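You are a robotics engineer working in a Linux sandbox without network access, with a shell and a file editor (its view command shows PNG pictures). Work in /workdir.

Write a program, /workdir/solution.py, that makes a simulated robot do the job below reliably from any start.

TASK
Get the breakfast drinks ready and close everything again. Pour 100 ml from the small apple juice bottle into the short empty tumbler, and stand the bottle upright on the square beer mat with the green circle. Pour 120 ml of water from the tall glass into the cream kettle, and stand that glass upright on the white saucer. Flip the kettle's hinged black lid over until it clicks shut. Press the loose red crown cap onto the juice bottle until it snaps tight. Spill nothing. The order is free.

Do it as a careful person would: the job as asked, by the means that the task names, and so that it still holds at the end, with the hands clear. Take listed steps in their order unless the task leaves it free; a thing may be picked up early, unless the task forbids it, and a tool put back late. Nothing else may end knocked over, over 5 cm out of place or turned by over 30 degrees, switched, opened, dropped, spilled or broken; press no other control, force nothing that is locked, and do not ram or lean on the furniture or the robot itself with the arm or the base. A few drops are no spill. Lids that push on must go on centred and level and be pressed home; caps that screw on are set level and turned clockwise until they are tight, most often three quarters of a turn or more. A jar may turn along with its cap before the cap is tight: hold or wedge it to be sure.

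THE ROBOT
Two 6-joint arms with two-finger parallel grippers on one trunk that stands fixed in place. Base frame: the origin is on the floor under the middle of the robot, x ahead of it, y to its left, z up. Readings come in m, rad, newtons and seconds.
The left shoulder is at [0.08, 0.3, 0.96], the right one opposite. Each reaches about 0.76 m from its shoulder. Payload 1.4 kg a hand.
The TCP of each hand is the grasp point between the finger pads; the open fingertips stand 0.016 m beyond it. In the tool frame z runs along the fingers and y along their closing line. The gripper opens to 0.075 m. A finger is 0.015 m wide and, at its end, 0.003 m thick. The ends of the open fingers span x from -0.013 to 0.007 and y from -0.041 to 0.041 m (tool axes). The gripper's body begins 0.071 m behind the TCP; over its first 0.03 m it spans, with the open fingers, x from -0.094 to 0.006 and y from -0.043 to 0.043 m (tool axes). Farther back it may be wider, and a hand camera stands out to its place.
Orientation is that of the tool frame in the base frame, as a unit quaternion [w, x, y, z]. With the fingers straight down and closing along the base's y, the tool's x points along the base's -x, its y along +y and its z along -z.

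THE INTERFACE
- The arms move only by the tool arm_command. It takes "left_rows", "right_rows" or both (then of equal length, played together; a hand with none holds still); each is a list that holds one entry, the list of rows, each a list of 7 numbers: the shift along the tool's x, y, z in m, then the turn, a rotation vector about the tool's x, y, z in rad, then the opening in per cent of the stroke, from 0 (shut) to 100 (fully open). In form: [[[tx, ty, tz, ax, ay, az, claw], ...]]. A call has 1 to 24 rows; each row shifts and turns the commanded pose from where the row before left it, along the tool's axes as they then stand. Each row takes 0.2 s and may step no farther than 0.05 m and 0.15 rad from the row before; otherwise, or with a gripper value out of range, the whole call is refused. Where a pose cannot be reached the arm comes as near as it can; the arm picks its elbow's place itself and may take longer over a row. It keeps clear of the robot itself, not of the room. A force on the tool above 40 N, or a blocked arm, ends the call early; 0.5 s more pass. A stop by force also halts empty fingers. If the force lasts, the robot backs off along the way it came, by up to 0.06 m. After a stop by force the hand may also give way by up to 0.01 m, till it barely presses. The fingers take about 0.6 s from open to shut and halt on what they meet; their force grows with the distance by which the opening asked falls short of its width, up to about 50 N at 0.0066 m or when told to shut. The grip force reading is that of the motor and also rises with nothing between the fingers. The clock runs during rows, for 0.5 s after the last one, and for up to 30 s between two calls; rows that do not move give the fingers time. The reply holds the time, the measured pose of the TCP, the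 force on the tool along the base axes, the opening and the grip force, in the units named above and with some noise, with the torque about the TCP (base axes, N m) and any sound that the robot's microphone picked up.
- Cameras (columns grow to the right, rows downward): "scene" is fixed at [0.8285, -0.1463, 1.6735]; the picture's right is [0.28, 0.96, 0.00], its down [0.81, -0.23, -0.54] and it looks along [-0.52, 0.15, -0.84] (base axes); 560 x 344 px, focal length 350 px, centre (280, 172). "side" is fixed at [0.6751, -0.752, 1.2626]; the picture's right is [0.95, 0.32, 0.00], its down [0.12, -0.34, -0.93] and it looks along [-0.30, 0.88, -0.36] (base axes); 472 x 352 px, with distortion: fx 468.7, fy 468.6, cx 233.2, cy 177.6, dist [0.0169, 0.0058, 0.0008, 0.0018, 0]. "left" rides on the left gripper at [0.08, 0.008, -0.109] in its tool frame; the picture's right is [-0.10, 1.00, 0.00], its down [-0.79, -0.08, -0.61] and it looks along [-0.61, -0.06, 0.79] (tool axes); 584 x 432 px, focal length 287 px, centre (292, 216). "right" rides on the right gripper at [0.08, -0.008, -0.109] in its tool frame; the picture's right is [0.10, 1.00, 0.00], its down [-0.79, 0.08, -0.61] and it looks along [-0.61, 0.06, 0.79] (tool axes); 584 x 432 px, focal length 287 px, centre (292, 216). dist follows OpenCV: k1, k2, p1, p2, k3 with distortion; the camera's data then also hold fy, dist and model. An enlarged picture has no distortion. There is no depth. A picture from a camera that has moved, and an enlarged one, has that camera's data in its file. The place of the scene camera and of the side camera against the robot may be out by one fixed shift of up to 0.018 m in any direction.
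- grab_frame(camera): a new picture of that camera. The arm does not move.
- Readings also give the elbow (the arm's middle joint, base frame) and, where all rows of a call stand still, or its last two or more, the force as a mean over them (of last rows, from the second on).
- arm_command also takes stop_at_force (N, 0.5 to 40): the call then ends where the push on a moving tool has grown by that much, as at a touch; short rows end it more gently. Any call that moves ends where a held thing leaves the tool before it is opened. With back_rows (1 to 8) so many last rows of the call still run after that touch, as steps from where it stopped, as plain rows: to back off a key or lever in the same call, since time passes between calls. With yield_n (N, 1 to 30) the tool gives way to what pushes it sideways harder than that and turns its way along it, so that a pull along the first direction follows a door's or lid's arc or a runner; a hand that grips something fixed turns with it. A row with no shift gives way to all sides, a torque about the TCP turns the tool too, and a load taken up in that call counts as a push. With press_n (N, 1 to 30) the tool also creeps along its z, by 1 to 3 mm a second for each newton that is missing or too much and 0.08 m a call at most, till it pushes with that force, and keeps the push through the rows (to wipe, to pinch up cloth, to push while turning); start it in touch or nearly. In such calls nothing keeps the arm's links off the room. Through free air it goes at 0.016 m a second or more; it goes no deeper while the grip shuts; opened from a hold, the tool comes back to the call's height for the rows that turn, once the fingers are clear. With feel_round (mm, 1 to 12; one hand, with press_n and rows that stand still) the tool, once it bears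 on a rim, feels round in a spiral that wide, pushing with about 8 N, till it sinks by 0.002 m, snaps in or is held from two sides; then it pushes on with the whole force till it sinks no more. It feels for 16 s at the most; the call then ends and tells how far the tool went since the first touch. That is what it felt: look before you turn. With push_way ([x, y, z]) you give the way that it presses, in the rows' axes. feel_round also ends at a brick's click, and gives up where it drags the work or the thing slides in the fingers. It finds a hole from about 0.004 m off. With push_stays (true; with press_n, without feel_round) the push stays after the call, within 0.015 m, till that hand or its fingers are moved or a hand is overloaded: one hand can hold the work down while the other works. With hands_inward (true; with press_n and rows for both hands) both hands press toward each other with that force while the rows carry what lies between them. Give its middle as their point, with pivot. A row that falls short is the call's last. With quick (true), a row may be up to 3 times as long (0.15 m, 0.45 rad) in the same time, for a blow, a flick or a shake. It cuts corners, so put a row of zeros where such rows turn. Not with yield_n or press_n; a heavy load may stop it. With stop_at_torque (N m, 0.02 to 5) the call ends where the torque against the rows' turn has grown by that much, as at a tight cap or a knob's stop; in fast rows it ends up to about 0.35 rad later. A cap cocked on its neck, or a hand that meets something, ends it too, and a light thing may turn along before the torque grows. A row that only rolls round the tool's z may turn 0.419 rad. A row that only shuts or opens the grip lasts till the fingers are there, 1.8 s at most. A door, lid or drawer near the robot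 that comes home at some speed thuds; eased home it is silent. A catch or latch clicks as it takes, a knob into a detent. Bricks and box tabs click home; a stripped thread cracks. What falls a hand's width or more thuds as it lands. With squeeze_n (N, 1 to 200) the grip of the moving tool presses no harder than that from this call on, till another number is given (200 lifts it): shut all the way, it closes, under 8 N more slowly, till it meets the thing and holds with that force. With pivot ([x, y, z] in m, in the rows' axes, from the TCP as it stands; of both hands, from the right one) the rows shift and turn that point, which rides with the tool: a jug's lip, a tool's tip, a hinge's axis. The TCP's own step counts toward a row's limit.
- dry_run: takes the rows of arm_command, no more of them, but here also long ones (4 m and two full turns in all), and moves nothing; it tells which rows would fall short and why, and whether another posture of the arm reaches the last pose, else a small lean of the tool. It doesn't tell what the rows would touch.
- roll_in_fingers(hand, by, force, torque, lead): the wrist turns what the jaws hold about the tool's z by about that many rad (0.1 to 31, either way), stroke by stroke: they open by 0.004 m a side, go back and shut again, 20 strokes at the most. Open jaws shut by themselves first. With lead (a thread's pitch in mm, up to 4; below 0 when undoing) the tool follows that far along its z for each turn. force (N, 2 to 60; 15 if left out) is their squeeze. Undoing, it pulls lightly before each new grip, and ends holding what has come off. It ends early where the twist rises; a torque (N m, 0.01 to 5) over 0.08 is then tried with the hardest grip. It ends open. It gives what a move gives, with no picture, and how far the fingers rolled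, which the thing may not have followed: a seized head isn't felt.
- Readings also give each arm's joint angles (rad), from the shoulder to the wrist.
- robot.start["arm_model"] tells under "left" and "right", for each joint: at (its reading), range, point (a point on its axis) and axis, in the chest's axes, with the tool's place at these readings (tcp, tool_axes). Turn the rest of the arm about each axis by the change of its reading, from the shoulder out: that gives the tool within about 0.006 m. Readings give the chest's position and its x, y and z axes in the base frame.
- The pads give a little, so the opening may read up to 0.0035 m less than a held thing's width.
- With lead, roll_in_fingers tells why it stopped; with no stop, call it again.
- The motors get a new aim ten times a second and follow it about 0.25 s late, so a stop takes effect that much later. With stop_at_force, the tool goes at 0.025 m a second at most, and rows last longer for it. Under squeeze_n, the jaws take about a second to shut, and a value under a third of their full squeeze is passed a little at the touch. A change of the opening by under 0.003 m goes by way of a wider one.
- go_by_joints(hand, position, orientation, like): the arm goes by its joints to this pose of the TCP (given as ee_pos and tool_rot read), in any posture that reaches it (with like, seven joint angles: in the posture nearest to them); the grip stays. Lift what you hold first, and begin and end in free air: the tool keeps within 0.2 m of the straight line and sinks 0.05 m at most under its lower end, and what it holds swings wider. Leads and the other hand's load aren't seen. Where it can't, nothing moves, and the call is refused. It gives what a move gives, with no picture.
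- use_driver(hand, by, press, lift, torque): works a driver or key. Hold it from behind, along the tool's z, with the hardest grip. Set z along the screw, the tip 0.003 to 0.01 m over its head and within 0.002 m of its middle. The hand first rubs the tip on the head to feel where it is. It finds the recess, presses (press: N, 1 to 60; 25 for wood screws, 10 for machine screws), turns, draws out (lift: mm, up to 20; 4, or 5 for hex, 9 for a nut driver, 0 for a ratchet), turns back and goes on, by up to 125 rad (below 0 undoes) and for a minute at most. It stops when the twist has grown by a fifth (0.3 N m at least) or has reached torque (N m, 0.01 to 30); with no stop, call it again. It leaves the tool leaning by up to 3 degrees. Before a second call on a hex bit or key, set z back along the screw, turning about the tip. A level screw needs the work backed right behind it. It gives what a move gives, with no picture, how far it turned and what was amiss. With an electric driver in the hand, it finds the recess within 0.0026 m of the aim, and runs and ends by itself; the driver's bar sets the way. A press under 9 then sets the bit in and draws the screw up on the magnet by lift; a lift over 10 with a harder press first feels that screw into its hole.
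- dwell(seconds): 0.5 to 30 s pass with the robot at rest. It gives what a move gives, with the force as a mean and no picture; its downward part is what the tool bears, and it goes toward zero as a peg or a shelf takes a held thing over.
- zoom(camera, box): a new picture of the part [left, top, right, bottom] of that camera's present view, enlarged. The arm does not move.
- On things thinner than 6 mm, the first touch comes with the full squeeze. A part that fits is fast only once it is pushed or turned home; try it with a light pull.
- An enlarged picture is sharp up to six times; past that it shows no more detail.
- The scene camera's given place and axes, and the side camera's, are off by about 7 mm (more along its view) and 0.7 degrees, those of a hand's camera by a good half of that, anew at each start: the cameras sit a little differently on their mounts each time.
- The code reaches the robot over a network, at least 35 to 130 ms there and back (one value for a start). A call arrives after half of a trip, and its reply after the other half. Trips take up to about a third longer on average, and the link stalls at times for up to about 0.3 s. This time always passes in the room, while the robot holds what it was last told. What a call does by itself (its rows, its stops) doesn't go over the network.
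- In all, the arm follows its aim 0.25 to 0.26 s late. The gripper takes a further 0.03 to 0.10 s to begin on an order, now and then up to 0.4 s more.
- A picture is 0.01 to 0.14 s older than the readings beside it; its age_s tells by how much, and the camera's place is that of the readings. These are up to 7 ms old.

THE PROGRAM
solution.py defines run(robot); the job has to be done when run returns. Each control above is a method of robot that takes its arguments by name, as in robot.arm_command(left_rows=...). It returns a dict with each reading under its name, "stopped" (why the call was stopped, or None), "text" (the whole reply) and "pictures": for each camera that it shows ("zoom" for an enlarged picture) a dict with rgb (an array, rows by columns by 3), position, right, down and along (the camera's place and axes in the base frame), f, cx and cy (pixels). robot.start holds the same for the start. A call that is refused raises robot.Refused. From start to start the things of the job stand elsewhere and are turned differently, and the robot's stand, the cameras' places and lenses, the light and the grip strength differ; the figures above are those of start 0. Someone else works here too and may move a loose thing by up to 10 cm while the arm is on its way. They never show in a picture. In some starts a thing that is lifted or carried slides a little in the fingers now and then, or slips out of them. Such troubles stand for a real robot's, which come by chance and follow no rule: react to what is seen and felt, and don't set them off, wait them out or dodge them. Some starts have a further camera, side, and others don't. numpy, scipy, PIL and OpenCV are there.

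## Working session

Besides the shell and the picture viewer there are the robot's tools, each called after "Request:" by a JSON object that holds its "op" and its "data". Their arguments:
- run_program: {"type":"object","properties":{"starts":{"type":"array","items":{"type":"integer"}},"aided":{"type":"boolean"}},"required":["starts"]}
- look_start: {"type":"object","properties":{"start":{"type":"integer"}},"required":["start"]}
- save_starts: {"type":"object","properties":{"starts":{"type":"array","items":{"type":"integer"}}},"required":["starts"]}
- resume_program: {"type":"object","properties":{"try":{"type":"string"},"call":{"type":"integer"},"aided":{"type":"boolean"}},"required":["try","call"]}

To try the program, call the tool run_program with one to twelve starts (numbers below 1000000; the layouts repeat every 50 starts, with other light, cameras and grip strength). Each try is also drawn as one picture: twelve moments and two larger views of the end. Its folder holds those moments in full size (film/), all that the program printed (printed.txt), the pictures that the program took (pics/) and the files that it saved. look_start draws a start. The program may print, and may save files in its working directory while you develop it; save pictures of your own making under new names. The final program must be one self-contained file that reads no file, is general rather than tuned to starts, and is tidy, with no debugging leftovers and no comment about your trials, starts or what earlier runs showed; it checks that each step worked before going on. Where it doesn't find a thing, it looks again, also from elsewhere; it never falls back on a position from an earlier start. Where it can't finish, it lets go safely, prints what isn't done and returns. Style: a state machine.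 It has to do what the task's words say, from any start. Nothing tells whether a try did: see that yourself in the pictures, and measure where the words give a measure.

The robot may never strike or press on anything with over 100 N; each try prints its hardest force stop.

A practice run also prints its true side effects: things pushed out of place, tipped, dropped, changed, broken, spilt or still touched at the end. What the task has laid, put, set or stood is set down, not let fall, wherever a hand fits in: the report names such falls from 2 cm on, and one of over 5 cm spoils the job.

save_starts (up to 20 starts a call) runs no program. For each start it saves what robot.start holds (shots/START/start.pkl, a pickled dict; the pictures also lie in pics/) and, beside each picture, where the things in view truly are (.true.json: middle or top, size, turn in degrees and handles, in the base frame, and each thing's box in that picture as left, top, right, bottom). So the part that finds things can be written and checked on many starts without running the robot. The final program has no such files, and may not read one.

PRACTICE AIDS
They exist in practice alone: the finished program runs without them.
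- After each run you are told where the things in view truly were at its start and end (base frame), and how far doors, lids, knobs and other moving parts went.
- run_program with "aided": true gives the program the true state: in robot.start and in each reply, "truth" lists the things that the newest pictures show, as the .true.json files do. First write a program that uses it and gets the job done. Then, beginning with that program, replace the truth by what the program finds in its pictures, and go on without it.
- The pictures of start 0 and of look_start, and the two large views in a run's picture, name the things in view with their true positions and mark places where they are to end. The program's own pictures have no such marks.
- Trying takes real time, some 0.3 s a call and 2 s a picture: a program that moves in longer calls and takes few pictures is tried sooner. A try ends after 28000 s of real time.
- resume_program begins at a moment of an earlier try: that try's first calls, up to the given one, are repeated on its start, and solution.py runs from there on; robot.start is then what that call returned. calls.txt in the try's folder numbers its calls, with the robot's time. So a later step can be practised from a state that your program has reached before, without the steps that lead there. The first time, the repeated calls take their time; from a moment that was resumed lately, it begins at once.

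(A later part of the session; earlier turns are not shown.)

```bash
cd /workdir; wc -l src/*.py; cat tools/mk.sh; cat src/h_job.py
```

```text
   182 src/a_geometry.py
    35 src/audit.py
   118 src/b_things.py
   324 src/c_planning.py
   178 src/d_arm.py
    64 src/dev.py
    52 src/devbase.py
   170 src/e_views.py
    44 src/exp1.py
    34 src/exp10.py
    34 src/exp11.py
    20 src/exp12.py
    25 src/exp13.py
    26 src/exp14.py
    10 src/exp15.py
    13 src/exp16.py
    24 src/exp2.py
    15 src/exp3.py
    45 src/exp4.py
    65 src/exp5.py
    11 src/exp6.py
    32 src/exp7.py
    21 src/exp8.py
    43 src/exp9.py
    60 src/exp_arm.py
   171 src/f_finding.py
   237 src/g_table.py
   519 src/h_job.py
    60 src/kin.py
    15 src/ref.py
    14 src/restore.py
  2661 total
#!/bin/bash
/workdir/tools/build.sh a_geometry.py b_things.py c_planning.py d_arm.py e_views.py f_finding.py g_table.py dev.py h_job.py "$@"


# ---------------------------------------------------------------------------------------------------------------
# The job, as a state machine: each state does one step, checks it and returns the next state.
# ---------------------------------------------------------------------------------------------------------------

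SHORTFALL, LEAST_PULSE, OFF_CENTRE = 5.5, 9.0, 0.012
RUN_UP = rad(8)
MOST_PULSES, MOST_TROUBLES = 6, 6
PRESSES = (2, 4, 6, 8, 10, 12, 14, 16)
CAP_NUDGES = (0.0, 0.0, 0.001, -0.001)
NEEDS = {"bottle": "survey", "glass": "survey", "cap": "bottle", "lid": "glass"}


@dataclass
class Drink:
    """One pour of the job. It is made in pulses, with a look at the level after each.

    A trickle would cling to the vessel's wall, so a pulse sets in at once, keeps up an even flow (ml a second) and is
    cut off. pulse holds the tilts of the last pulse till its outcome has been measured.
    """

    vessel: str
    receiver: str
    stand: str
    amount: float
    first_pulse: float
    ready_tilt: float
    most_tilt: float
    flow: float
    content: float = None
    poured: float = 0.0
    pulses: int = 0
    pulse: np.ndarray = None
    tilt_error: float = 0.0

    @property
    def unmeasured(self):
        return self.pulse is not None

    @property
    def wanting(self):
        return self.amount - self.poured > SHORTFALL and self.pulses < MOST_PULSES

    @property
    def left(self):
        return self.content - self.poured

    @property
    def weight(self):
        return EMPTY_WEIGHTS[self.vessel] + 0.0098 * self.left

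    @property
    def start_tilt(self):
        return max(self.ready_tilt, VESSELS[self.vessel].onset(self.left) - self.tilt_error - RUN_UP)

    def outflow(self, tilts, error):
        """The millilitres that have run out at the end of each row, with the rows going from one tilt to the next."""
        fine = np.interp(np.arange(0.25, len(tilts) - 0.9, 0.25), np.arange(len(tilts)), tilts)
        return VESSELS[self.vessel].poured(self.left, fine + error, ROW_TIME / 4)[3::4]

    def next_pulse(self):
        """The tilts, from row to row, that let out what is wanted next."""
        wanted = max((self.amount if self.pulses else self.first_pulse) - self.poured, LEAST_PULSE)
        rows = int(np.clip(round(wanted / self.flow / ROW_TIME), 3, 16))
        onsets = VESSELS[self.vessel].onset(self.left - np.linspace(0, wanted, rows)) - self.tilt_error

        def tilts(lead):
            flowing = np.minimum(onsets + lead, self.most_tilt)
            return np.r_[np.linspace(self.start_tilt, flowing[0], 4)[:-1], flowing[:-1],
                         np.linspace(flowing[-1], self.ready_tilt - Pour.LOWERING, 6)]

        leads = rad(np.arange(0, 16, 0.5))
        return tilts(np.interp(wanted, [self.outflow(tilts(lead), self.tilt_error)[-1] for lead in leads], leads))

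    def learn(self, poured):
        """Takes in what a look showed to have been poured in all, and the error of the tilt that explains it."""
        errors = self.tilt_error + rad(np.linspace(-3, 3, 13))
        error = np.interp(poured - self.poured, [self.outflow(self.pulse, error)[-1] for error in errors], errors)
        self.tilt_error += (error - self.tilt_error) * (0.8 if self.pulses == 1 else 0.35)
        self.poured, self.pulse = poured, None


class Job:
    def __init__(self, robot):
        self.arms = {hand: Arm(robot, hand) for hand in SIDE}
        self.table = Table(robot, self.arms)
        self.drinks = {
            "bottle": Drink("bottle", "tumbler", "mat", amount=100, first_pulse=72, ready_tilt=rad(69), most_tilt=rad(96), flow=24),
            "glass": Drink("glass", "kettle", "saucer", amount=120, first_pulse=90, ready_tilt=rad(54), most_tilt=rad(85), flow=28)}
        self.to_do, self.part, self.troubles = ["survey", "bottle", "cap", "glass", "lid"], "survey", Counter()
        self.arm, self.presses = self.arms["left"], 0
        self.drink = self.pour = self.source = self.mouth = None

    def run(self):
        state = self.withdraw
        while state:
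            say('STATE', state.__name__, self.part, 't', LAST.get('time'))
            try:
                state = state()
            except (Trouble, ValueError, self.table.robot.Refused) as trouble:
                say('TROUBLE', repr(trouble), __import__('traceback').format_exc() if isinstance(trouble, ValueError) else '')
                print(f"Trouble with the {self.part}: {trouble}")
                self.troubles[self.part] += 1
                state = self.recover if self.troubles[self.part] <= MOST_TROUBLES + 2 else self.finish

    def done(self):
        """Ticks off the present part. Once a drink has been closed, its vessel is to be looked at a last time."""
        self.to_do.remove(self.part)
        if NEEDS.get(self.part) in self.drinks.keys() - self.to_do:
            self.to_do.append(NEEDS[self.part])
        return self.clear_hands

    def withdraw(self):
        for arm in self.arms.values():
            arm.opening = 0.0
            arm.follow([shifted(arm.goal, [-0.08, 0, 0.1]), arm.chain.tool(PARKED[arm.hand])])
            arm.hop(arm.goal)
        return self.survey

    def survey(self):
        self.table.survey(rad(3) * (self.troubles["survey"] % 3))
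        for name, drink in self.drinks.items():
            drink.content = self.table.gauge(name, (drink.amount, np.inf), lookouts=2)
            if drink.content is None:
                raise Trouble(f"the level in the {name} is not to be seen")
        self.order_parts()
        return self.done()

    def order_parts(self):
        """Begins with the drink after which both have more room."""
        table, merits = self.table, {}
        things = dict(table.things)
        for first, second in (("bottle", "glass"), ("glass", "bottle")):
            merit = plan_transfer(table, self.drinks[first])[0]
            table.things[first] = pose(table.seat(self.drinks[first].stand))
            table.lid_angle = 0.0 if first == "glass" else LID_OPEN
            both = [merit, plan_transfer(table, self.drinks[second])[0]]
            say('   order', first, mm(both))
            merits[first] = min(both) + 0.2 * sum(both)
            table.things, table.lid_angle = dict(things), LID_OPEN
        if merits["glass"] > merits["bottle"]:
            self.to_do = ["survey", "glass", "lid", "bottle", "cap"]

    def clear_hands(self):
        for arm in self.arms.values():
            way_out, arm.way_out = arm.way_out, None
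            if way_out is not None:
                arm.follow([shifted(arm.goal, way_out)], speed=0.07)
        for arm in self.arms.values():
            self.table.park(arm)
        return self.choose

    def choose(self):
        """Takes the next part that can be done; one that keeps giving trouble waits for the others, then is given up."""
        hopeful = [part for part in self.to_do if self.troubles[part] < MOST_TROUBLES]
        awaited = [part for part in self.to_do if part in hopeful or part not in self.drinks or not self.drinks[part].pulses]
        parts = [part for part in hopeful if NEEDS.get(part) not in awaited]
        if not parts:
            return self.finish
        self.part = min(parts, key=lambda part: self.troubles[part] // 3)
        return {"survey": self.survey, "cap": self.take_cap, "lid": self.shut_lid}.get(self.part, self.check_drink)

    def reach_for(self, name, tool, away, opening):
        """Brings the open hand nearly to a grip on a thing, looking at it before and after. Tells whether it is still there."""
        arm, table = self.arm, self.table
        arm.opening = opening
        table.travel(arm, shifted(tool, away))
        arm.settle(0.003, 1)
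        if table.confirm(name):
            return False
        arm.way_out = away
        arm.follow([shifted(tool, 0.15 * away)], speed=0.07)
        arm.settle()
        return not table.confirm(name)

    def grasp(self, name, grip):
        """Shuts the fingers on a standing thing, which that brings into the middle between them."""
        arm, opening = self.arm, self.arm.opening
        arm.open_to(0.0)
        say('   grasp', name, 'width', arm.width, 'tool err', mm(arm.tool[:3, 3] - arm.goal[:3, 3]))
        if abs(arm.width - GRIP_WIDTHS[name]) > 0.005:
            arm.open_to(opening)
            self.table.doubted.add(name)
            raise Trouble(f"the fingers did not close on the {name}")
        self.source = self.table.things.pop(name)[:3, 3]
        grip = np.linalg.inv(arm.tool) @ pose(self.source, rot_about(2, bearing((arm.tool @ grip)[:3, 0])))
        grip[1, 3] = -grip[1, 2] * (0.08 if name in VESSELS else 0.0)
        arm.hold(name, grip)

    def set_down(self, place):
        """Lowers what the hand holds onto a place till that bears it, and lets go."""
        arm = self.arm
        tool = standing_tools(place, arm.grip, bearing((arm.goal @ arm.grip)[:3, 0]))
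        for height in (0.04, 0.025, 0.01):
            arm.hop(shifted(tool, height * UP))
        if arm.borne > 0.7 * arm.weight:
            arm.settle(0.003)
        for share in (0.6, 0.5, 0.0):
            arm.hop(shifted(tool, -0.002 * UP), share * arm.weight)
        say('   down: tool err', mm(arm.tool[:3, 3] - tool[:3, 3]), 'true err', true_error(arm.held, arm.tool @ arm.grip, True))
        self.let_go(place[2])

    def let_go(self, height):
        arm, name = self.arm, self.arm.held
        self.table.note(name, pose([*(arm.tool @ arm.grip)[:2, 3], height]))
        arm.held = None
        arm.open_to(STROKE if name in VESSELS else CAP_OPENING)
        arm.relax()

    def check_drink(self):
        """A drink is done when enough has been poured and its vessel stands in the middle of its stand."""
        table = self.table
        drink = self.drink = self.drinks[self.part]
        table.review([drink.vessel])
        if drink.unmeasured:
            self.measure(lookouts=3)
        if drink.unmeasured:
            raise Trouble("the level is not to be seen")
        off_centre = np.linalg.norm((table.place(drink.vessel) - table.place(drink.stand))[:2])
        say('   standing off by', mm([off_centre]), 'true', true_error(drink.vessel, table.things[drink.stand]))
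        return self.take_vessel if drink.wanting or off_centre > OFF_CENTRE else self.done()

    def take_vessel(self):
        table, drink, name = self.table, self.drink, self.part
        if drink.wanting:
            table.confirm(drink.receiver)
        merit, hand, grip = plan_transfer(table, drink)
        say('   plan', name, hand, mm([merit]), mm(np.linalg.inv(grip)[:3, 3]), 'pitch %.0f' % np.degrees(np.arcsin(-grip[2, 2])))
        if merit < LEAST_MERIT:
            raise Trouble(f"no room to handle the {name}")
        self.arm, self.pour = self.arms[hand], None
        tool, away, _ = plan_stand(table.space(hand, [name] + table.under(table.place(name))), name, table.place(name), grip)
        if not self.reach_for(name, tool, away, STROKE):
            return self.clear_hands
        self.arm.follow([tool], speed=0.03)
        self.arm.settle()
        self.grasp(name, grip)
        return self.lift_vessel

    def lift_vessel(self):
        arm, weight, standing = self.arm, self.drink.weight, self.arm.goal
        arm.reset_trim()
        arm.hop(standing, weight / 2)
        for height in (0.005, 0.02, 0.04, HOVER):
            arm.hop(shifted(standing, height * UP), weight)
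            say('      lift', height, 'borne %.1f of %.1f' % (arm.borne, weight), 'tool err', mm(arm.tool[:3, 3] - arm.goal[:3, 3]), 'true err', true_error(arm.held, arm.tool @ arm.grip, True))
            if arm.borne < weight / 2:
                arm.report_slip()
        self.table.check_grip(arm)
        arm.way_out = None
        return self.carry_to_receiver if self.drink.wanting else self.carry_to_stand

    def pouring_tools(self, tilts):
        return self.pour.vessel_pose(np.asarray(tilts, float)) @ np.linalg.inv(self.arm.grip)

    def tilt_between(self, first, last):
        self.arm.follow(self.pouring_tools(np.linspace(first, last, 12)), speed=0.1, spin=0.4)

    def carry_to_receiver(self):
        arm, table, drink = self.arm, self.table, self.drink
        table.review()
        self.pour = plan_pour(table.space(arm.hand), drink, table.place(drink.receiver), arm.grip, self.pour)
        say('   pour plan', mm([self.pour.merit]), 'way/turn', np.degrees([self.pour.way, self.pour.turn]).round(), mm([self.pour.gap, self.pour.aside]))
        if self.pour.merit < 2 * LEAST_MERIT:
            raise Trouble(f"no room to pour into the {drink.receiver}")
        table.travel(arm, self.pouring_tools([0])[0])
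        return self.pour_pulse

    def pour_pulse(self):
        arm, table, drink = self.arm, self.table, self.drink
        raised = drink.ready_tilt - Pour.LOWERING
        if table.confirm(drink.receiver):
            return self.carry_to_receiver
        self.tilt_between(0, raised)
        try:
            if not table.confirm(drink.receiver, needed=False):
                self.tip(raised)
        finally:
            self.tilt_between(raised, 0)
        former_grip = arm.grip
        table.check_grip(arm)
        if drink.unmeasured:
            drink.pulse = np.arccos((self.pour.vessel_pose(drink.pulse) @ np.linalg.inv(former_grip) @ arm.grip)[:, 2, 2])
            self.measure(lookouts=0)
        return self.carry_to_stand if drink.unmeasured or not drink.wanting else self.carry_to_receiver

    def tip(self, raised):
        arm, drink = self.arm, self.drink
        for tool in self.pouring_tools(np.linspace(raised, drink.start_tilt, round((drink.start_tilt - raised) / rad(4)) + 1)[1:]):
            arm.hop(tool)
        say('   before ready: tool err', mm(arm.tool[:3, 3] - arm.goal[:3, 3]), 'tilt miss %.2f' % np.degrees(np.arccos((arm.tool @ arm.grip)[2, 2]) - drink.start_tilt))
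        arm.settle(0.0, 1)
        arm.settle(0.005, 2)
        say('   ready: tool err', mm(arm.tool[:3, 3] - arm.goal[:3, 3]), 'tilt miss %.2f' % np.degrees(np.arccos((arm.tool @ arm.grip)[2, 2]) - drink.start_tilt), 'true err', true_error(drink.vessel, self.table.pose_of(drink.vessel), True))
        drink.pulse, drink.pulses = drink.next_pulse(), drink.pulses + 1
        outflow = drink.outflow(drink.pulse, drink.tilt_error)
        say('   PULSE', drink.vessel, 'start %.1f peak %.2f rows %d error %.2f expect %.1f from %.1f' % (np.degrees(drink.start_tilt), np.degrees(drink.pulse.max()), len(outflow), np.degrees(drink.tilt_error), outflow[-1], drink.left))
        arm.send(arm.aims_for(self.pouring_tools(drink.pulse[1:]), arm.weight - 0.0098 * outflow))

    def measure(self, lookouts):
        """Reads how much has been poured: juice in the tumbler; water by what is left, as the kettle is opaque."""
        drink = self.drink
        expected = drink.poured + drink.outflow(drink.pulse, drink.tilt_error)[-1]
        span = np.array([max(drink.poured - 10, expected - 55), expected + 55])
        self.arm.rest(1.0)
        if drink.receiver == "tumbler":
            poured = self.table.gauge(drink.receiver, span, lookouts)
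        else:
            left = self.table.gauge(drink.vessel, drink.content - span[::-1], lookouts)
            poured = None if left is None else drink.content - left
        if poured is not None:
            drink.learn(poured)
            say('   POURED', drink.vessel, '%.1f (expected %.1f) error now %.2f' % (poured, expected, np.degrees(drink.tilt_error)))

    def hover_over(self, place, least_merit=-np.inf):
        """Carries the vessel to above a place from which the hand can get away."""
        arm, table = self.arm, self.table
        tool, way_out, merit = plan_stand(table.space(arm.hand, table.under(place)), arm.held, place, arm.grip)
        say('   stand plan', mm([merit]))
        if merit < least_merit:
            raise Trouble(f"no room to set the {arm.held} down")
        table.travel(arm, shifted(tool, HOVER * UP))
        arm.way_out = way_out

    def carry_to_stand(self):
        arm, table, drink = self.arm, self.table, self.drink
        table.review()
        self.hover_over(table.seat(drink.stand), 2 * LEAST_MERIT)
        table.check_grip(arm)
        if drink.unmeasured:
            self.measure(lookouts=2)
        if drink.wanting and not drink.unmeasured:
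            return self.carry_to_receiver
        if table.confirm(drink.stand):
            return self.carry_to_stand
        self.set_down(table.seat(drink.stand))
        return self.clear_hands

    def take_cap(self):
        table = self.table
        table.review(["cap", "bottle"])
        merit, hand, grip = plan_capping(table)
        say('   cap plan', hand, mm([merit]), 'pitch %.0f' % np.degrees(np.arccos(-grip[2, 2])))
        if merit < 0:
            raise Trouble("no room to handle the cap")
        arm = self.arm = self.arms[hand]
        tool = plan_cap(table.space(hand, ["cap"]), table.place("cap"), grip)[0]
        if not self.reach_for("cap", tool, 0.05 * UP, CAP_OPENING):
            return self.clear_hands
        tool = shifted(tool, self.centre_on_cap())
        arm.follow([tool], speed=0.03)
        self.grasp("cap", grip)
        self.find_cap_in_hand([0.008, 0.005, 0])
        arm.follow([shifted(tool, 0.05 * UP)], speed=0.06)
        arm.way_out, self.presses = None, 0
        return self.carry_cap

    def centre_on_cap(self):
        """Moves the open fingers to over where the hand's own camera shows the cap; returns that shift."""
        arm, table = self.arm, self.table
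        frame, agreement, _ = table.locate("cap", table.close_views("cap", [arm.hand]), table.place("cap"), (0.012, 0.012))
        shift = frame[:3, 3] - table.place("cap")
        if agreement < 0.5 or np.linalg.norm(shift) < 0.004:
            return np.zeros(3)
        table.note("cap", frame)
        arm.follow([shifted(arm.goal, shift)], speed=0.03)
        arm.settle()
        return shift

    def find_cap_in_hand(self, reach):
        arm, held = self.arm, self.table.pose_of("cap")
        views = self.table.views_round([arm.hand], held[:3, 3], 0.035)
        for view in views:
            view.robot_balls = NO_BALLS
        frame, agreement, _ = fit(views, partial(outline, "cap"), held, [*reach, 0, 0, 0], finest=0.0002)
        say('      cap in hand', dump('cap', views=views, held=held, reach=reach, tool=arm.tool, frame=frame), mm((np.linalg.inv(held) @ frame)[:3, 3]), 'q %.2f' % agreement, 'grip', mm((np.linalg.inv(arm.tool) @ frame)[:3, 3]), 'err', true_error('cap', frame, True))
        if agreement < 0.4:
            raise Trouble("the cap does not sit well in the fingers")
        arm.grip = np.linalg.inv(arm.tool) @ frame

    def carry_cap(self):
        arm, table = self.arm, self.table
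        mouth = table.place("bottle") + VESSELS["bottle"].height * UP
        tool, merit = plan_cap(table.space(arm.hand, ["bottle"]), mouth, arm.grip)
        if merit < 0:
            raise Trouble("no room to set the cap on")
        table.travel(arm, shifted(tool, 0.045 * UP))
        arm.settle()
        if table.confirm("bottle"):
            return self.carry_cap
        self.mouth = mouth
        self.find_cap_in_hand([0, 0.002, 0.005])
        return self.aim_cap

    def aim_cap(self):
        """Brings the cap over the mouth. The hand's camera sees both, so its own errors cancel."""
        arm, table = self.arm, self.table
        for height, reach in ((0.032, 0.01), (0.022, 0.003)):
            self.lower_cap(height)
            views = table.views_round([arm.hand], self.mouth, 0.035)
            cap = np.array([[*table.pose_of("cap")[:3, 3] + CAP_HEIGHT / 2 * UP, CAP_RADIUS + 0.001]])
            frame, agreement, seen = fit(views, mouth_ring, pose(self.mouth), [reach, reach, 0, 0, 0, 0], cap, 0.0002)
            say('      mouth', dump('mouth', views=views, before=self.mouth, frame=frame, cap=table.pose_of('cap'), tool=arm.tool), mm(frame[:3, 3] - self.mouth), 'q %.2f seen %.2f' % (agreement, seen), 'err', true_error('bottle', frame), 'cap err', true_error('cap', table.pose_of('cap'), True))
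            if agreement < 0.45:
                table.doubted.add("bottle")
                raise Trouble("the bottle's mouth is not to be seen")
            self.mouth = frame[:3, 3]
        self.mouth = self.mouth + CAP_NUDGES[self.presses] * table.pose_of("cap")[:3, 0]
        for height in (0.014, 0.009, 0.005):
            self.lower_cap(height)
        for _ in range(4):
            if self.lower_cap(0.003) < 0.0005:
                break
        return self.press_cap

    def lower_cap(self, height):
        """Takes the cap to a height over the mouth; returns how far to the side of it that leaves the cap."""
        arm = self.arm
        arm.rebase()
        arm.follow([shifted(arm.goal, self.mouth + height * UP - self.table.pose_of("cap")[:3, 3])], speed=0.02)
        say('      lower', height, 'model', mm(self.table.pose_of('cap')[:3, 3] - self.mouth), 'true cap-mouth', cap_offset())
        return np.linalg.norm((self.table.pose_of("cap")[:3, 3] - self.mouth)[:2])

    def press_cap(self):
        """Presses harder and harder till the cap snaps. If it met the mouth at another height than thought, it was aimed
        amiss; then it is pressed only lightly, and aimed anew with that height."""
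        arm, table = self.arm, self.table
        arm.heard, arm.way_out = "", 0.04 * UP
        self.lower_cap(-0.006)
        touch = table.pose_of("cap")[:3, 3]
        for force in PRESSES:
            arm.follow([arm.goal], weight=-force)
            moved = table.pose_of("cap")[:3, 3] - touch
            say('      press', force, 'model', mm(moved), 'true cap-mouth', cap_offset())
            amiss = force >= 8 and abs(touch[2] - self.mouth[2]) > 0.0012 and moved[2] > -0.003
            if "snap" in arm.heard or amiss or np.linalg.norm(moved[:2]) > 0.006:
                break
        arm.follow([arm.goal], weight=0.0)
        if "snap" in arm.heard:
            arm.held = None
            arm.open_to(CAP_OPENING)
            arm.relax()
            say('   capped', cap_offset())
            return self.done()
        self.mouth, self.presses = np.r_[self.mouth[:2], touch[2]], self.presses + 1
        arm.follow([shifted(arm.goal, 0.048 * UP)], speed=0.04)
        if self.presses == len(CAP_NUDGES):
            raise Trouble("the cap does not snap on")
        self.find_cap_in_hand([0.004, 0.002, 0])
        return self.aim_cap

    def shut_lid(self):
        table = self.table
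        table.review(["kettle"])
        kettle = table.things["kettle"]
        options = [(*plan_lid(table.space(hand, ["lid"]), kettle), arm) for hand, arm in self.arms.items()]
        choice, merit, arm = max(options, key=lambda option: option[1])
        say('   lid plan', arm.hand, mm([o[1] for o in options]))
        if merit < -0.01:
            raise Trouble("no room to shut the lid")
        self.arm, arm.opening = arm, 0.0
        table.travel(arm, lid_stroke(kettle, choice, LID_BEHIND))
        arm.settle(0.003, 1)
        if table.confirm("kettle"):
            return self.clear_hands
        arm.heard, angle = "", LID_BEHIND
        for lower, force in ((rad(40), 0), (rad(15), 0), (0, 0), (0, 4), (0, 10)):
            arm.follow(lid_stroke(kettle, choice[None], np.linspace(angle, lower, 12)), speed=0.06, weight=-force)
            arm.rest()
            angle = lower
            if "click" in arm.heard:
                break
        arm.follow([arm.goal], weight=0.0)
        arm.follow(lid_stroke(kettle, choice[None], np.linspace(angle, rad(70), 8)), speed=0.1)
        if "click" not in arm.heard:
            raise Trouble("the lid did not click")
        table.lid_angle = 0.0
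        return self.done()

    def recover(self):
        """Lets go safely of whatever is held, so that its part can be tried again."""
        arm, table = self.arm, self.table
        if self.troubles[self.part] > MOST_TROUBLES:
            table.doubted.clear()
        if arm.held and arm.slipped and (arm.width < 0.004 or (arm.held in VESSELS and arm.borne < arm.weight / 2)):
            self.let_go(self.source[2])
        elif arm.held in VESSELS:
            if arm.width < arm.first_width - NARROWING:
                heights, radii = VESSELS[arm.held].outer[:1:-1].T
                slide = np.interp(arm.width / 2 + 0.001, radii, heights) - np.linalg.inv(arm.grip)[2, 3]
                arm.grip = arm.grip @ pose(-slide * UP)
            self.put_back()
        elif arm.held:
            arm.follow([shifted(arm.goal, 0.03 * UP)], speed=0.05, weight=0.0)
            table.travel(arm, shifted(plan_cap(table.space(arm.hand), self.source, arm.grip)[0], 0.05 * UP))
            arm.way_out = 0.05 * UP
            self.set_down(self.source)
        return self.clear_hands

    def put_back(self):
        """Stands the vessel where it was taken from, or on its stand if there is no way back."""
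        place = self.source
        try:
            self.hover_over(place, 2 * LEAST_MERIT)
        except Trouble:
            place = self.table.seat(self.drink.stand)
            self.hover_over(place)
        self.set_down(place)

    def finish(self):
        print("Not done: " + ", ".join(self.to_do) if self.to_do else "All done.")
        for drink in self.drinks.values():
            print(f"Poured {drink.poured:.0f} ml of {drink.amount} ml into the {drink.receiver}.")


def run(robot):
    robot = Rec(robot)
    Job(robot).run()
```

```bash
cd /workdir; cat src/a_geometry.py src/b_things.py src/d_arm.py
```

```text
import re
from collections import Counter
from dataclasses import dataclass
from functools import partial

import cv2
import numpy as np
from scipy.spatial.transform import Rotation

# ---------------------------------------------------------------------------------------------------------------
# Poses are 4 x 4 matrices in the base frame; most helpers also take stacks of them.
# ---------------------------------------------------------------------------------------------------------------

UP = np.array([0.0, 0.0, 1.0])
TABLE_Z = 0.746
rad = np.radians


def unit(v):
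    v = np.asarray(v, float)
    return v / np.maximum(np.linalg.norm(v, axis=-1, keepdims=True), 1e-12)


def heading(angle):
    angle = np.asarray(angle, float)
    return np.stack([np.cos(angle), np.sin(angle), np.zeros_like(angle)], -1)


def bearing(v):
    return np.arctan2(v[..., 1], v[..., 0])


def wrap(angle):
    return (angle + np.pi) % (2 * np.pi) - np.pi


def rot(vector):
    vector = np.asarray(vector, float)
    return Rotation.from_rotvec(vector.reshape(-1, 3)).as_matrix().reshape(vector.shape + (3,))


def rotvec(matrix):
    return Rotation.from_matrix(matrix.reshape(-1, 3, 3)).as_rotvec().reshape(matrix.shape[:-1])


def rot_about(axis, angle):
    """Rotation about the coordinate axis 0, 1 or 2."""
    angle = np.asarray(angle, float)
    out = np.zeros(angle.shape + (3, 3))
    i, j = (axis + 1) % 3, (axis + 2) % 3
    out[..., axis, axis] = 1
    out[..., i, i] = out[..., j, j] = np.cos(angle)
    out[..., j, i] = np.sin(angle)
    out[..., i, j] = -np.sin(angle)
    return out


def pose(place=(0, 0, 0), axes=np.eye(3)):
    place = np.asarray(place, float)
    out = np.zeros(np.broadcast_shapes(place.shape[:-1], axes.shape[:-2]) + (4, 4))
    out[..., :3, :3], out[..., :3, 3], out[..., 3, 3] = axes, place, 1
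    return out


def shifted(frame, by):
    return pose(frame[..., :3, 3] + by, frame[..., :3, :3])


def apply(frame, points):
    """Points (n, 3) given in a frame, or in each of a stack of frames, in the parent's axes."""
    return np.asarray(points, float) @ np.swapaxes(frame[..., :3, :3], -1, -2) + frame[..., None, :3, 3]


def tool_axes(yaw, pitch, roll=0.0):
    """Tool axes with the fingers pointing along yaw and by pitch below the horizon."""
    return rot_about(2, yaw) @ rot_about(1, np.asarray(pitch) + np.pi / 2) @ rot_about(2, roll)


def gap_between(a, b):
    """Distance and angle between poses."""
    cosine = ((a[..., :3, :3] * b[..., :3, :3]).sum((-1, -2)) - 1) / 2
    return np.linalg.norm(a[..., :3, 3] - b[..., :3, 3], axis=-1), np.arccos(np.clip(cosine, -1, 1))


def blend(a, b, share):
    share = np.asarray(share, float)[..., None]
    turn = rotvec(np.swapaxes(a[..., :3, :3], -1, -2) @ b[..., :3, :3])
    return pose(a[..., :3, 3] + share * (b[..., :3, 3] - a[..., :3, 3]), a[..., :3, :3] @ rot(share * turn))


def densify(path, step=0.02, turn=0.12):
    out = [np.asarray(path[:1])]
    for a, b in zip(path[:-1], path[1:]):
        distance, angle = gap_between(a, b)
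        count = max(1, int(np.ceil(max(distance / step, angle / turn))))
        out.append(blend(a, b, np.arange(1, count + 1) / count))
    return np.concatenate(out)


# ---------------------------------------------------------------------------------------------------------------
# The arms. Angles: base yaw, shoulder, elbow, wrist pitch, wrist yaw, roll, with the same signs for both arms.
# ---------------------------------------------------------------------------------------------------------------

SIDE = {"left": 1.0, "right": -1.0}
UPPER_ARM, FOREARM, FOREARM_BEND, WRIST_LINK = 0.264, 0.2522, 0.2402, 0.074
WRIST_TO_TCP = np.array([0.044, 0.0, 0.1663])
JOINT_LOW = np.array([-1.9, -1.536, 0.035, -1.536, -1.536, -2.06])
JOINT_HIGH = np.array([1.9, 2.06, 3.05, 1.536, 1.536, 2.06])
STROKE = 0.075
NO_BALLS = np.zeros((0, 4))
FINGER_END = 0.016
FINGER_BALLS = np.array([[-0.002, 0.001, 0.008, 0.009], [-0.006, 0.003, -0.008, 0.012], [-0.010, 0.006, -0.028, 0.017],
                         [-0.010, 0.011, -0.055, 0.019], [-0.040, 0.010, -0.056, 0.018], [-0.076, 0.009, -0.069, 0.019]])
BODY_BALLS = np.array([[x, y, -0.085, 0.018] for x in (-0.011, -0.044, -0.077) for y in (-0.028, 0.0, 0.028)]
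                      + [[-0.044, 0, z, 0.033] for z in (-0.115, -0.145, -0.175)]
                      + [[x, 0, -0.123, 0.011] for x in (0.0, 0.02, 0.04, 0.06)] + [[0.083, 0, -0.121, 0.022]])
ROUGH_HAND = np.array([[0, 0, -0.03, 0.06], [-0.04, 0, -0.1, 0.07], [0.07, 0, -0.12, 0.04]])
WRIST_BALLS = np.array([[-0.066, 0, 0.07, 0.046], [-0.03, 0, 0.03, 0.036], [0, 0, 0, 0.046]])


class Chain:
    """The links of one arm. offsets: by how much each joint truly stands beyond its motor's angle."""

    def __init__(self, hand, offsets=np.zeros(6), shift=np.zeros(3)):
        self.base, self.offsets = np.array([0.06, 0.3 * SIDE[hand], 0.96]) + shift, offsets

    def solve(self, tool):
        """Motor angles for tool poses, and the slack (rad) to the nearest limit, below zero where out of reach."""
        axes = tool[..., :3, :3]
        wrist = tool[..., :3, 3] - axes @ WRIST_TO_TCP - self.base
        yaw, radius = bearing(wrist), np.hypot(wrist[..., 0], wrist[..., 1])
        local = rot_about(2, -yaw) @ axes
        sideways = np.arcsin(np.clip(local[..., 1, 2], -1, 1))
        pitch = np.pi / 2 + np.arctan2(-local[..., 2, 2], local[..., 0, 2])
        pitch = np.where(pitch < -0.5, pitch + 2 * np.pi, pitch)
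        out, up = radius - 0.02 - WRIST_LINK * np.sin(pitch), wrist[..., 2] - WRIST_LINK * np.cos(pitch)
        cosine = (out ** 2 + up ** 2 - UPPER_ARM ** 2 - FOREARM ** 2) / (2 * UPPER_ARM * FOREARM)
        bend = np.arccos(np.clip(cosine, -1, 1))
        shoulder = np.arctan2(out, up) - np.arctan2(FOREARM * np.sin(bend), UPPER_ARM + FOREARM * np.cos(bend))
        elbow = bend + FOREARM_BEND
        roll = bearing((rot_about(0, sideways) @ rot_about(1, -pitch) @ local)[..., :, 0])
        joints = np.stack([yaw, shoulder, elbow, pitch - shoulder - elbow, sideways, roll], -1) - self.offsets
        slack = np.minimum(joints - JOINT_LOW, JOINT_HIGH - joints).min(-1)
        return joints, np.minimum.reduce([slack, (0.97 - cosine) * 2, (radius - 0.07) * 5, 1.4 - np.abs(sideways)])

    def joints(self, tool):
        return self.solve(tool)[0]

    def links(self, joints):
        """Shoulder and elbow places, the frame of the wrist link, and the tool pose."""
        joints = joints + self.offsets
        plane = rot_about(2, joints[..., 0])
        upper, fore, pitch = np.moveaxis(np.cumsum(joints[..., 1:4], -1), -1, 0)
        shoulder = self.base + 0.02 * plane[..., 0]
        elbow = shoulder + UPPER_ARM * (plane @ rot_about(1, upper))[..., 2]
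        wrist = pose(elbow + FOREARM * (plane @ rot_about(1, fore - FOREARM_BEND))[..., 2], plane @ rot_about(1, pitch))
        axes = wrist[..., :3, :3] @ rot_about(0, -joints[..., 4]) @ rot_about(2, joints[..., 5])
        tcp = wrist[..., :3, 3] + WRIST_LINK * wrist[..., :3, 2] + axes @ WRIST_TO_TCP
        return shoulder, elbow, wrist, pose(tcp, axes)

    def tool(self, joints):
        return self.links(joints)[3]

    def lever_arms(self, joints, point):
        """How fast a point on the tool rises with each joint."""
        nudged = joints[..., None, :] + 1e-4 * np.vstack([np.zeros(6), np.eye(6)])
        heights = apply(self.tool(nudged), [point])[..., 0, 2]
        return (heights[..., 1:] - heights[..., :1]) / 1e-4

    def balls(self, joints, on_tool):
        """Centres and radii of the balls that cover what rides on the tool, the wrist, the forearm and the elbow."""
        _, elbow, wrist, tool = self.links(joints)
        shares = np.linspace(0, 0.8, 5)[:, None]
        forearm = elbow[..., None, :] * (1 - shares) + wrist[..., None, :3, 3] * shares
        centres = np.concatenate([apply(tool, on_tool[:, :3]), apply(wrist, WRIST_BALLS[:, :3]), forearm], -2)
        return centres, np.concatenate([on_tool[:, 3], WRIST_BALLS[:, 3], np.full(len(shares), 0.052)])


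def hand_balls(width=STROKE):
    """Balls (x, y, z, radius) in the tool frame that cover the hand; the fingers come first, from their tips on."""
    finger = FINGER_BALLS + [0, width / 2, 0, 0]
    return np.vstack([np.stack([finger, finger * [1, -1, 1, 1]], 1).reshape(-1, 4), BODY_BALLS])


# ---------------------------------------------------------------------------------------------------------------
# The things on the table. Profiles are rows of (height, radius); a thing's place is the middle of its foot.
# ---------------------------------------------------------------------------------------------------------------

WEIR = 0.59


def segment(radius, cut):
    """The area of a circle beyond a line at this distance from its middle."""
    cut = np.clip(cut / radius, -1, 1)
    return radius ** 2 * (np.arccos(cut) - cut * np.sqrt(1 - cut ** 2))


class Vessel:
    """A body of revolution that holds liquid."""

    def __init__(self, outer, inner):
        self.outer, self.inner = np.array(outer), np.array(inner)
        self.height, self.mouth = self.outer[-1]
        self.radius = self.outer[:, 1].max()
        self.levels = np.linspace(self.inner[0, 0], self.height, 150)
        self.bores = np.interp(self.levels, *self.inner.T)
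        self.slice_ml = 1e6 * (self.levels[1] - self.levels[0])

    def outer_radius(self, height):
        return np.interp(height, *self.outer.T)

    def bore(self, height):
        return np.interp(height, *self.inner.T)

    def volume(self, level):
        """Millilitres in the upright vessel when filled to this height above its foot."""
        areas = np.pi * self.bores ** 2
        return np.interp(level, self.levels, (np.cumsum(areas) - areas / 2 - areas[0] / 2) * self.slice_ml)

    def holds(self, tilt, head=0.0):
        """The millilitres in the vessel at a tilt while the surface stands so high over the lip."""
        cuts = self.bores[-1] - (self.height - self.levels) / np.tan(tilt) - head / np.sin(tilt)
        return segment(self.bores, cuts).sum(-1) * self.slice_ml

    def onset(self, volume):
        """The tilt at which so many millilitres begin to run out."""
        tilts = rad(np.arange(100, 30, -1.0))
        return np.interp(volume, self.holds(tilts[:, None]), tilts)

    def poured(self, volume, tilts, seconds):
        """The millilitres that have run over the lip, as over a weir, after each of these tilts has lasted so long."""
        heads, mouth, out = np.linspace(0, 0.05, 26), self.bores[-1], [0.0]
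        flows = 1e6 * WEIR * segment(mouth, mouth - heads) * np.sqrt(9.81 * heads)
        for tilt in tilts:
            head = np.interp(volume - out[-1], self.holds(tilt, heads[:, None]), heads)
            out.append(out[-1] + seconds * np.interp(np.sqrt(head), np.sqrt(heads), flows ** 0.25) ** 4)
        return np.array(out[1:])

    def balls(self):
        """Balls (x, y, z, radius) that cover the vessel: along its axis and round its foot and mouth."""
        heights = np.linspace(0.028, self.height - self.mouth, 6)
        core = np.column_stack([0 * heights, 0 * heights, heights, self.outer_radius(heights)])
        ring = heading(np.arange(8) * np.pi / 4)
        edges = [np.column_stack([ring * (r - 0.006) + UP * h, np.full(8, 0.007)])
                 for h, r in ((0.006, self.outer[1, 1]), (self.height - 0.006, self.mouth))]
        return np.vstack([core] + edges)


VESSELS = {
    "bottle": Vessel([(0, 0.025), (0.004, 0.0278), (0.097, 0.0278), (0.12, 0.0235), (0.14, 0.0178), (0.158, 0.013),
                      (0.19, 0.0125)],
                     [(0.006, 0.0252), (0.097, 0.0252), (0.12, 0.021), (0.14, 0.0152), (0.158, 0.0104), (0.19, 0.0098)]),
    "glass": Vessel([(0, 0.0275), (0.002, 0.0286), (0.15, 0.0304)], [(0.0135, 0.0265), (0.15, 0.0282)]),
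    "tumbler": Vessel([(0, 0.0345), (0.002, 0.0357), (0.088, 0.0394)], [(0.015, 0.0336), (0.088, 0.0373)]),
    "kettle": Vessel([(0, 0.076), (0.016, 0.078), (0.196, 0.06)], [(0.02, 0.075), (0.196, 0.057)]),
}
GRIP_WIDTHS = {"bottle": 0.0554, "glass": 0.059, "cap": 0.0285}
EMPTY_WEIGHTS = {"bottle": 2.35, "glass": 2.8}
SEAT_HEIGHTS = {"mat": 0.002, "saucer": 0.006}
MAT_HEIGHT, MAT_CIRCLE = 0.003, 0.036
SAUCER_RADIUS, SAUCER_HEIGHT = 0.06, 0.014
CAP_RADIUS, CAP_HEIGHT = 0.0148, 0.008
LID_OPEN, LID_RADIUS, LID_MIDDLE, LID_TOP, LID_THICKNESS = rad(82), 0.056, 0.0575, 0.006, 0.012
LID_BEHIND = rad(112)
LID_HINGE = np.array([0.0615, 0.0, 0.199])
LID_KNOB = np.array([-0.0745, 0.0, 0.02])
HANDLE, HANDLE_RADIUS = np.array([[0.075, 0, 0.18], [0.12, 0, 0.174], [0.126, 0, 0.058], [0.085, 0, 0.046]]), 0.0105
SWITCH = 0.111 * heading(rad(-60)) + 0.022 * UP


def lid_frame(kettle, angle):
    """Frame at the hinge, z out of the lid's top, the lid along -x. The kettle's own x points to its handle."""
    return kettle @ pose(LID_HINGE, rot_about(1, angle))


def posts_of(name, frame, lid_angle):
    """Upright rounded cylinders (x, y, radius, bottom, top, padding) that cover a thing."""
    x, y, z = frame[:3, 3]
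    if name == "bottle":
        steps = [(0.028, 0.11), (0.025, 0.128), (0.021, 0.145), (0.016, 0.194)]
    elif name == "kettle":
        steps = [(0.078, 0.06), (0.073, 0.12), (0.067, 0.16), (0.063, 0.196)]
    elif name in VESSELS:
        steps = [(VESSELS[name].radius, VESSELS[name].height)]
    else:
        steps = {"saucer": [(SAUCER_RADIUS, SAUCER_HEIGHT)], "cap": [(CAP_RADIUS, CAP_HEIGHT)], "mat": []}[name]
    posts = [[x, y, radius, z, z + top, 0] for radius, top in steps]
    if name == "kettle":
        parts = apply(frame, [[0.125, 0, 0], [0.1, 0, 0], [0.078, 0, 0], [-0.06, 0, 0], SWITCH])
        spans = [(0.014, 0.04, 0.19), (0.014, 0.03, 0.197), (0.014, 0.03, 0.197), (0.019, 0.16, 0.196), (0.022, 0, 0.035)]
        posts += [[p[0], p[1], radius, z + low, z + top, 0] for p, (radius, low, top) in zip(parts, spans)]
        if lid_angle is not None:
            posts += lid_posts(frame, lid_angle)
    return posts


def lid_posts(kettle, angle):
    ring = np.vstack([0.046 * heading(np.arange(14) * np.pi / 7), 0.022 * heading(np.arange(6) * np.pi / 3)])
    points = apply(lid_frame(kettle, angle), np.vstack([ring - [LID_MIDDLE, 0, 0], LID_KNOB]))
    return [[x, y, 0, z, z, 0.011] for x, y, z in points]


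# ---------------------------------------------------------------------------------------------------------------
# Driving an arm. Its joints are springs with friction, so each command leads the goal by the sag that the load will
# cause and by the drag of each joint that has to move.
# ---------------------------------------------------------------------------------------------------------------

SAG = 1 / np.array([80.0, 80.0, 80.0, 10.0, 10.0, 10.0])
FLEX = np.array([0.001, 0.001, 0.001, 0.006, 0.012, 0.012])
DRAG = rad([0.17, 0.5, 0.27, 0.2, 0.27, 0.24])
ROW_TIME, ROW_STEP, ROW_TURN, MOST_ROWS = 0.2, 0.048, 0.145, 24
NARROWING = 0.005
PARKED = {"left": rad([48, -27, 110, 70, -4, 7]), "right": rad([-48, -27, 110, 70, 4, -7])}


class Trouble(Exception):
    """A step cannot go on as planned."""


class Arm:
    """goal and tool: where the tool should be and where it truly is; aim and reading: the same as the robot has them."""

    def __init__(self, robot, hand):
        self.robot, self.hand = robot, hand
        self.chain = self.nominal = Chain(hand)
        self.opening, self.trim, self.drag, self.sense = STROKE, np.zeros(6), DRAG, np.zeros(6)
        self.held = self.grip = self.first_grip = self.first_width = self.way_out = None
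        self.weight, self.slipped, self.heard = 0.0, False, ""
        self.take(robot.start)
        self.goal = self.aim = self.reading

    def take(self, reply):
        w, x, y, z = reply[self.hand + "_tool_rot"]
        self.reading = pose(reply[self.hand + "_ee_pos"], Rotation.from_quat([x, y, z, w]).as_matrix())
        self.motors, self.width = self.nominal.joints(self.reading), reply[self.hand + "_width"]
        self.posture = list(reply[self.hand + "_joint angles"])
        self.heard += " ".join(line for line in reply["text"].splitlines() if "heard" in line)
        if self.held and self.width < self.first_width - NARROWING:
            self.report_slip()

    def hold(self, name, grip):
        self.held, self.grip, self.first_grip, self.first_width, self.slipped = name, grip, grip, self.width, False

    def report_slip(self):
        if not self.slipped:
            self.slipped = True
            raise Trouble(f"the {self.held} slipped in the fingers")

    @property
    def load_point(self):
        return apply(self.grip, [0.065 * UP])[0] if self.held in VESSELS else np.array([0, 0, FINGER_END])

    @property
    def joints(self):
        return self.motors - self.weight * FLEX * self.chain.lever_arms(self.motors, self.load_point)

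    @property
    def tool(self):
        return self.chain.tool(self.joints)

    @property
    def parked(self):
        return np.abs(self.chain.joints(self.goal) - PARKED[self.hand]).max() < 0.01

    @property
    def borne(self):
        """The weight that the hand truly bears, by how far the joints hang under their aim."""
        give = SAG * self.chain.lever_arms(self.joints, self.load_point)
        return (self.nominal.joints(self.aim) - self.drag * self.sense - self.motors) @ give / (give @ give)

    def use(self, chain):
        self.goal, self.chain = chain.tool(self.chain.joints(self.goal)), chain

    def balls(self):
        return hand_balls(max(self.width, self.opening))

    def load(self):
        return balls_in_hand(self.held, self.grip) if self.held in VESSELS else NO_BALLS

    def body(self, load):
        """Balls in the base frame that cover the arm as it stands."""
        return np.column_stack(self.chain.balls(self.joints, np.vstack([hand_balls(self.width), load])))

    def aims_for(self, goals, weights):
        joints = self.chain.joints(goals)
        lead = self.trim + np.reshape(weights, (-1, 1)) * self.chain.lever_arms(joints, self.load_point) * (SAG + FLEX)
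        for row, move in zip(lead, np.diff(joints, axis=0, prepend=self.chain.joints(self.goal)[None])):
            self.sense = np.clip(self.sense + move / 0.0005, -1, 1)
            row += self.drag * self.sense
        self.goal, self.weight = goals[-1], weights[-1]
        return self.nominal.tool(np.clip(joints + lead, JOINT_LOW, JOINT_HIGH))

    def send(self, aims):
        """Rows to these aims. The robot may take the sag under a load for a block; then it is given its aim again."""
        aims, at, blocks = densify(np.concatenate([[self.aim], aims]), ROW_STEP, ROW_TURN), 0, 0
        while at < len(aims) - 1:
            part = aims[at:at + MOST_ROWS + 1]
            steps = np.linalg.inv(part[:-1]) @ part[1:]
            claw = np.full(len(steps), 100 * self.opening / STROKE)
            rows = np.column_stack([steps[:, :3, 3], rotvec(steps[:, :3, :3]), claw])
            reply = self.robot.arm_command(**{self.hand + "_rows": [rows.tolist()]})
            blocked = re.search(r"row (\d+).*blocked", reply["stopped"] or "")
            at += int(blocked[1]) if blocked else len(rows)
            self.aim = aims[at]
            self.take(reply)
            if blocked and self.weight > 0 and blocks < 2:
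                blocks += 1
                self.go_to(self.aim)
            elif reply["stopped"]:
                self.goal, self.aim = self.tool, self.reading
                self.hop(self.goal)
                raise Trouble(reply["stopped"])

    def go_to(self, aim):
        x, y, z, w = Rotation.from_matrix(aim[:3, :3]).as_quat().tolist()
        reply = self.robot.go_by_joints(hand=self.hand, position=aim[:3, 3].tolist(), orientation=[w, x, y, z], like=self.posture)
        self.aim = aim
        self.take(reply)

    def hop(self, goal, weight=None):
        """A short move that gives the robot its aim outright, where rows only tell how the aim changes."""
        aims = self.aims_for(goal[None], [self.weight if weight is None else weight])
        try:
            self.go_to(aims[0])
        except self.robot.Refused:
            self.send(aims)

    def relax(self):
        """Stays where it is, with no load."""
        self.weight = 0.0
        self.reset_trim()
        self.hop(self.tool)

    def follow(self, path, speed=0.2, spin=0.6, weight=None):
        """Goes smoothly from the present goal through the poses, while the load changes to the given weight."""
        path = np.concatenate([[self.goal], path])
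        first, last = self.weight, self.weight if weight is None else weight
        distance, angle = gap_between(path[:-1], path[1:])
        marks = np.r_[0, np.cumsum(np.maximum(distance / speed, angle / spin) / ROW_TIME + 1e-6)]
        marks *= max(1, abs(last - first) / marks[-1])
        calls = int(np.ceil(marks[-1] / 21))
        length = marks[-1] / calls
        count = int(np.ceil(length)) + (2 if length > 1.5 else 0)
        ease = np.minimum(1, np.minimum(np.arange(1, count + 1), np.arange(count, 0, -1)) / 3)
        for call in range(calls):
            done = length * (call + np.cumsum(ease) / ease.sum())
            at = np.interp(done, marks, np.arange(len(path)))
            index = np.minimum(at.astype(int), len(path) - 2)
            self.send(self.aims_for(blend(path[index], path[index + 1], at - index), first + (last - first) * done / marks[-1]))

    def swing_to(self, joints):
        self.follow(self.chain.tool(np.linspace(self.chain.joints(self.goal), joints, 20)[1:]), spin=0.68)

    def rebase(self):
        """Takes the present pose as the goal, and learns from the miss how far each joint has to be led."""
        miss = self.chain.joints(self.goal) - self.joints
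        lead = self.trim + self.drag * self.sense + miss
        self.drag = np.clip(self.drag + miss * self.sense / 2, DRAG / 4, DRAG)
        self.trim, self.goal = lead - self.drag * self.sense, self.tool

    def reset_trim(self):
        self.trim, self.drag = np.zeros(6), DRAG

    def settle(self, within=0.002, tries=3):
        goal = self.goal
        for _ in range(tries):
            distance, angle = gap_between(goal, self.tool)
            if distance < within and angle < 0.01:
                break
            self.rebase()
            self.hop(goal)

    def rest(self, seconds=0.5):
        self.take(self.robot.dwell(seconds=seconds))

    def open_to(self, opening):
        self.opening = opening
        self.send([self.aim] * 4)
```

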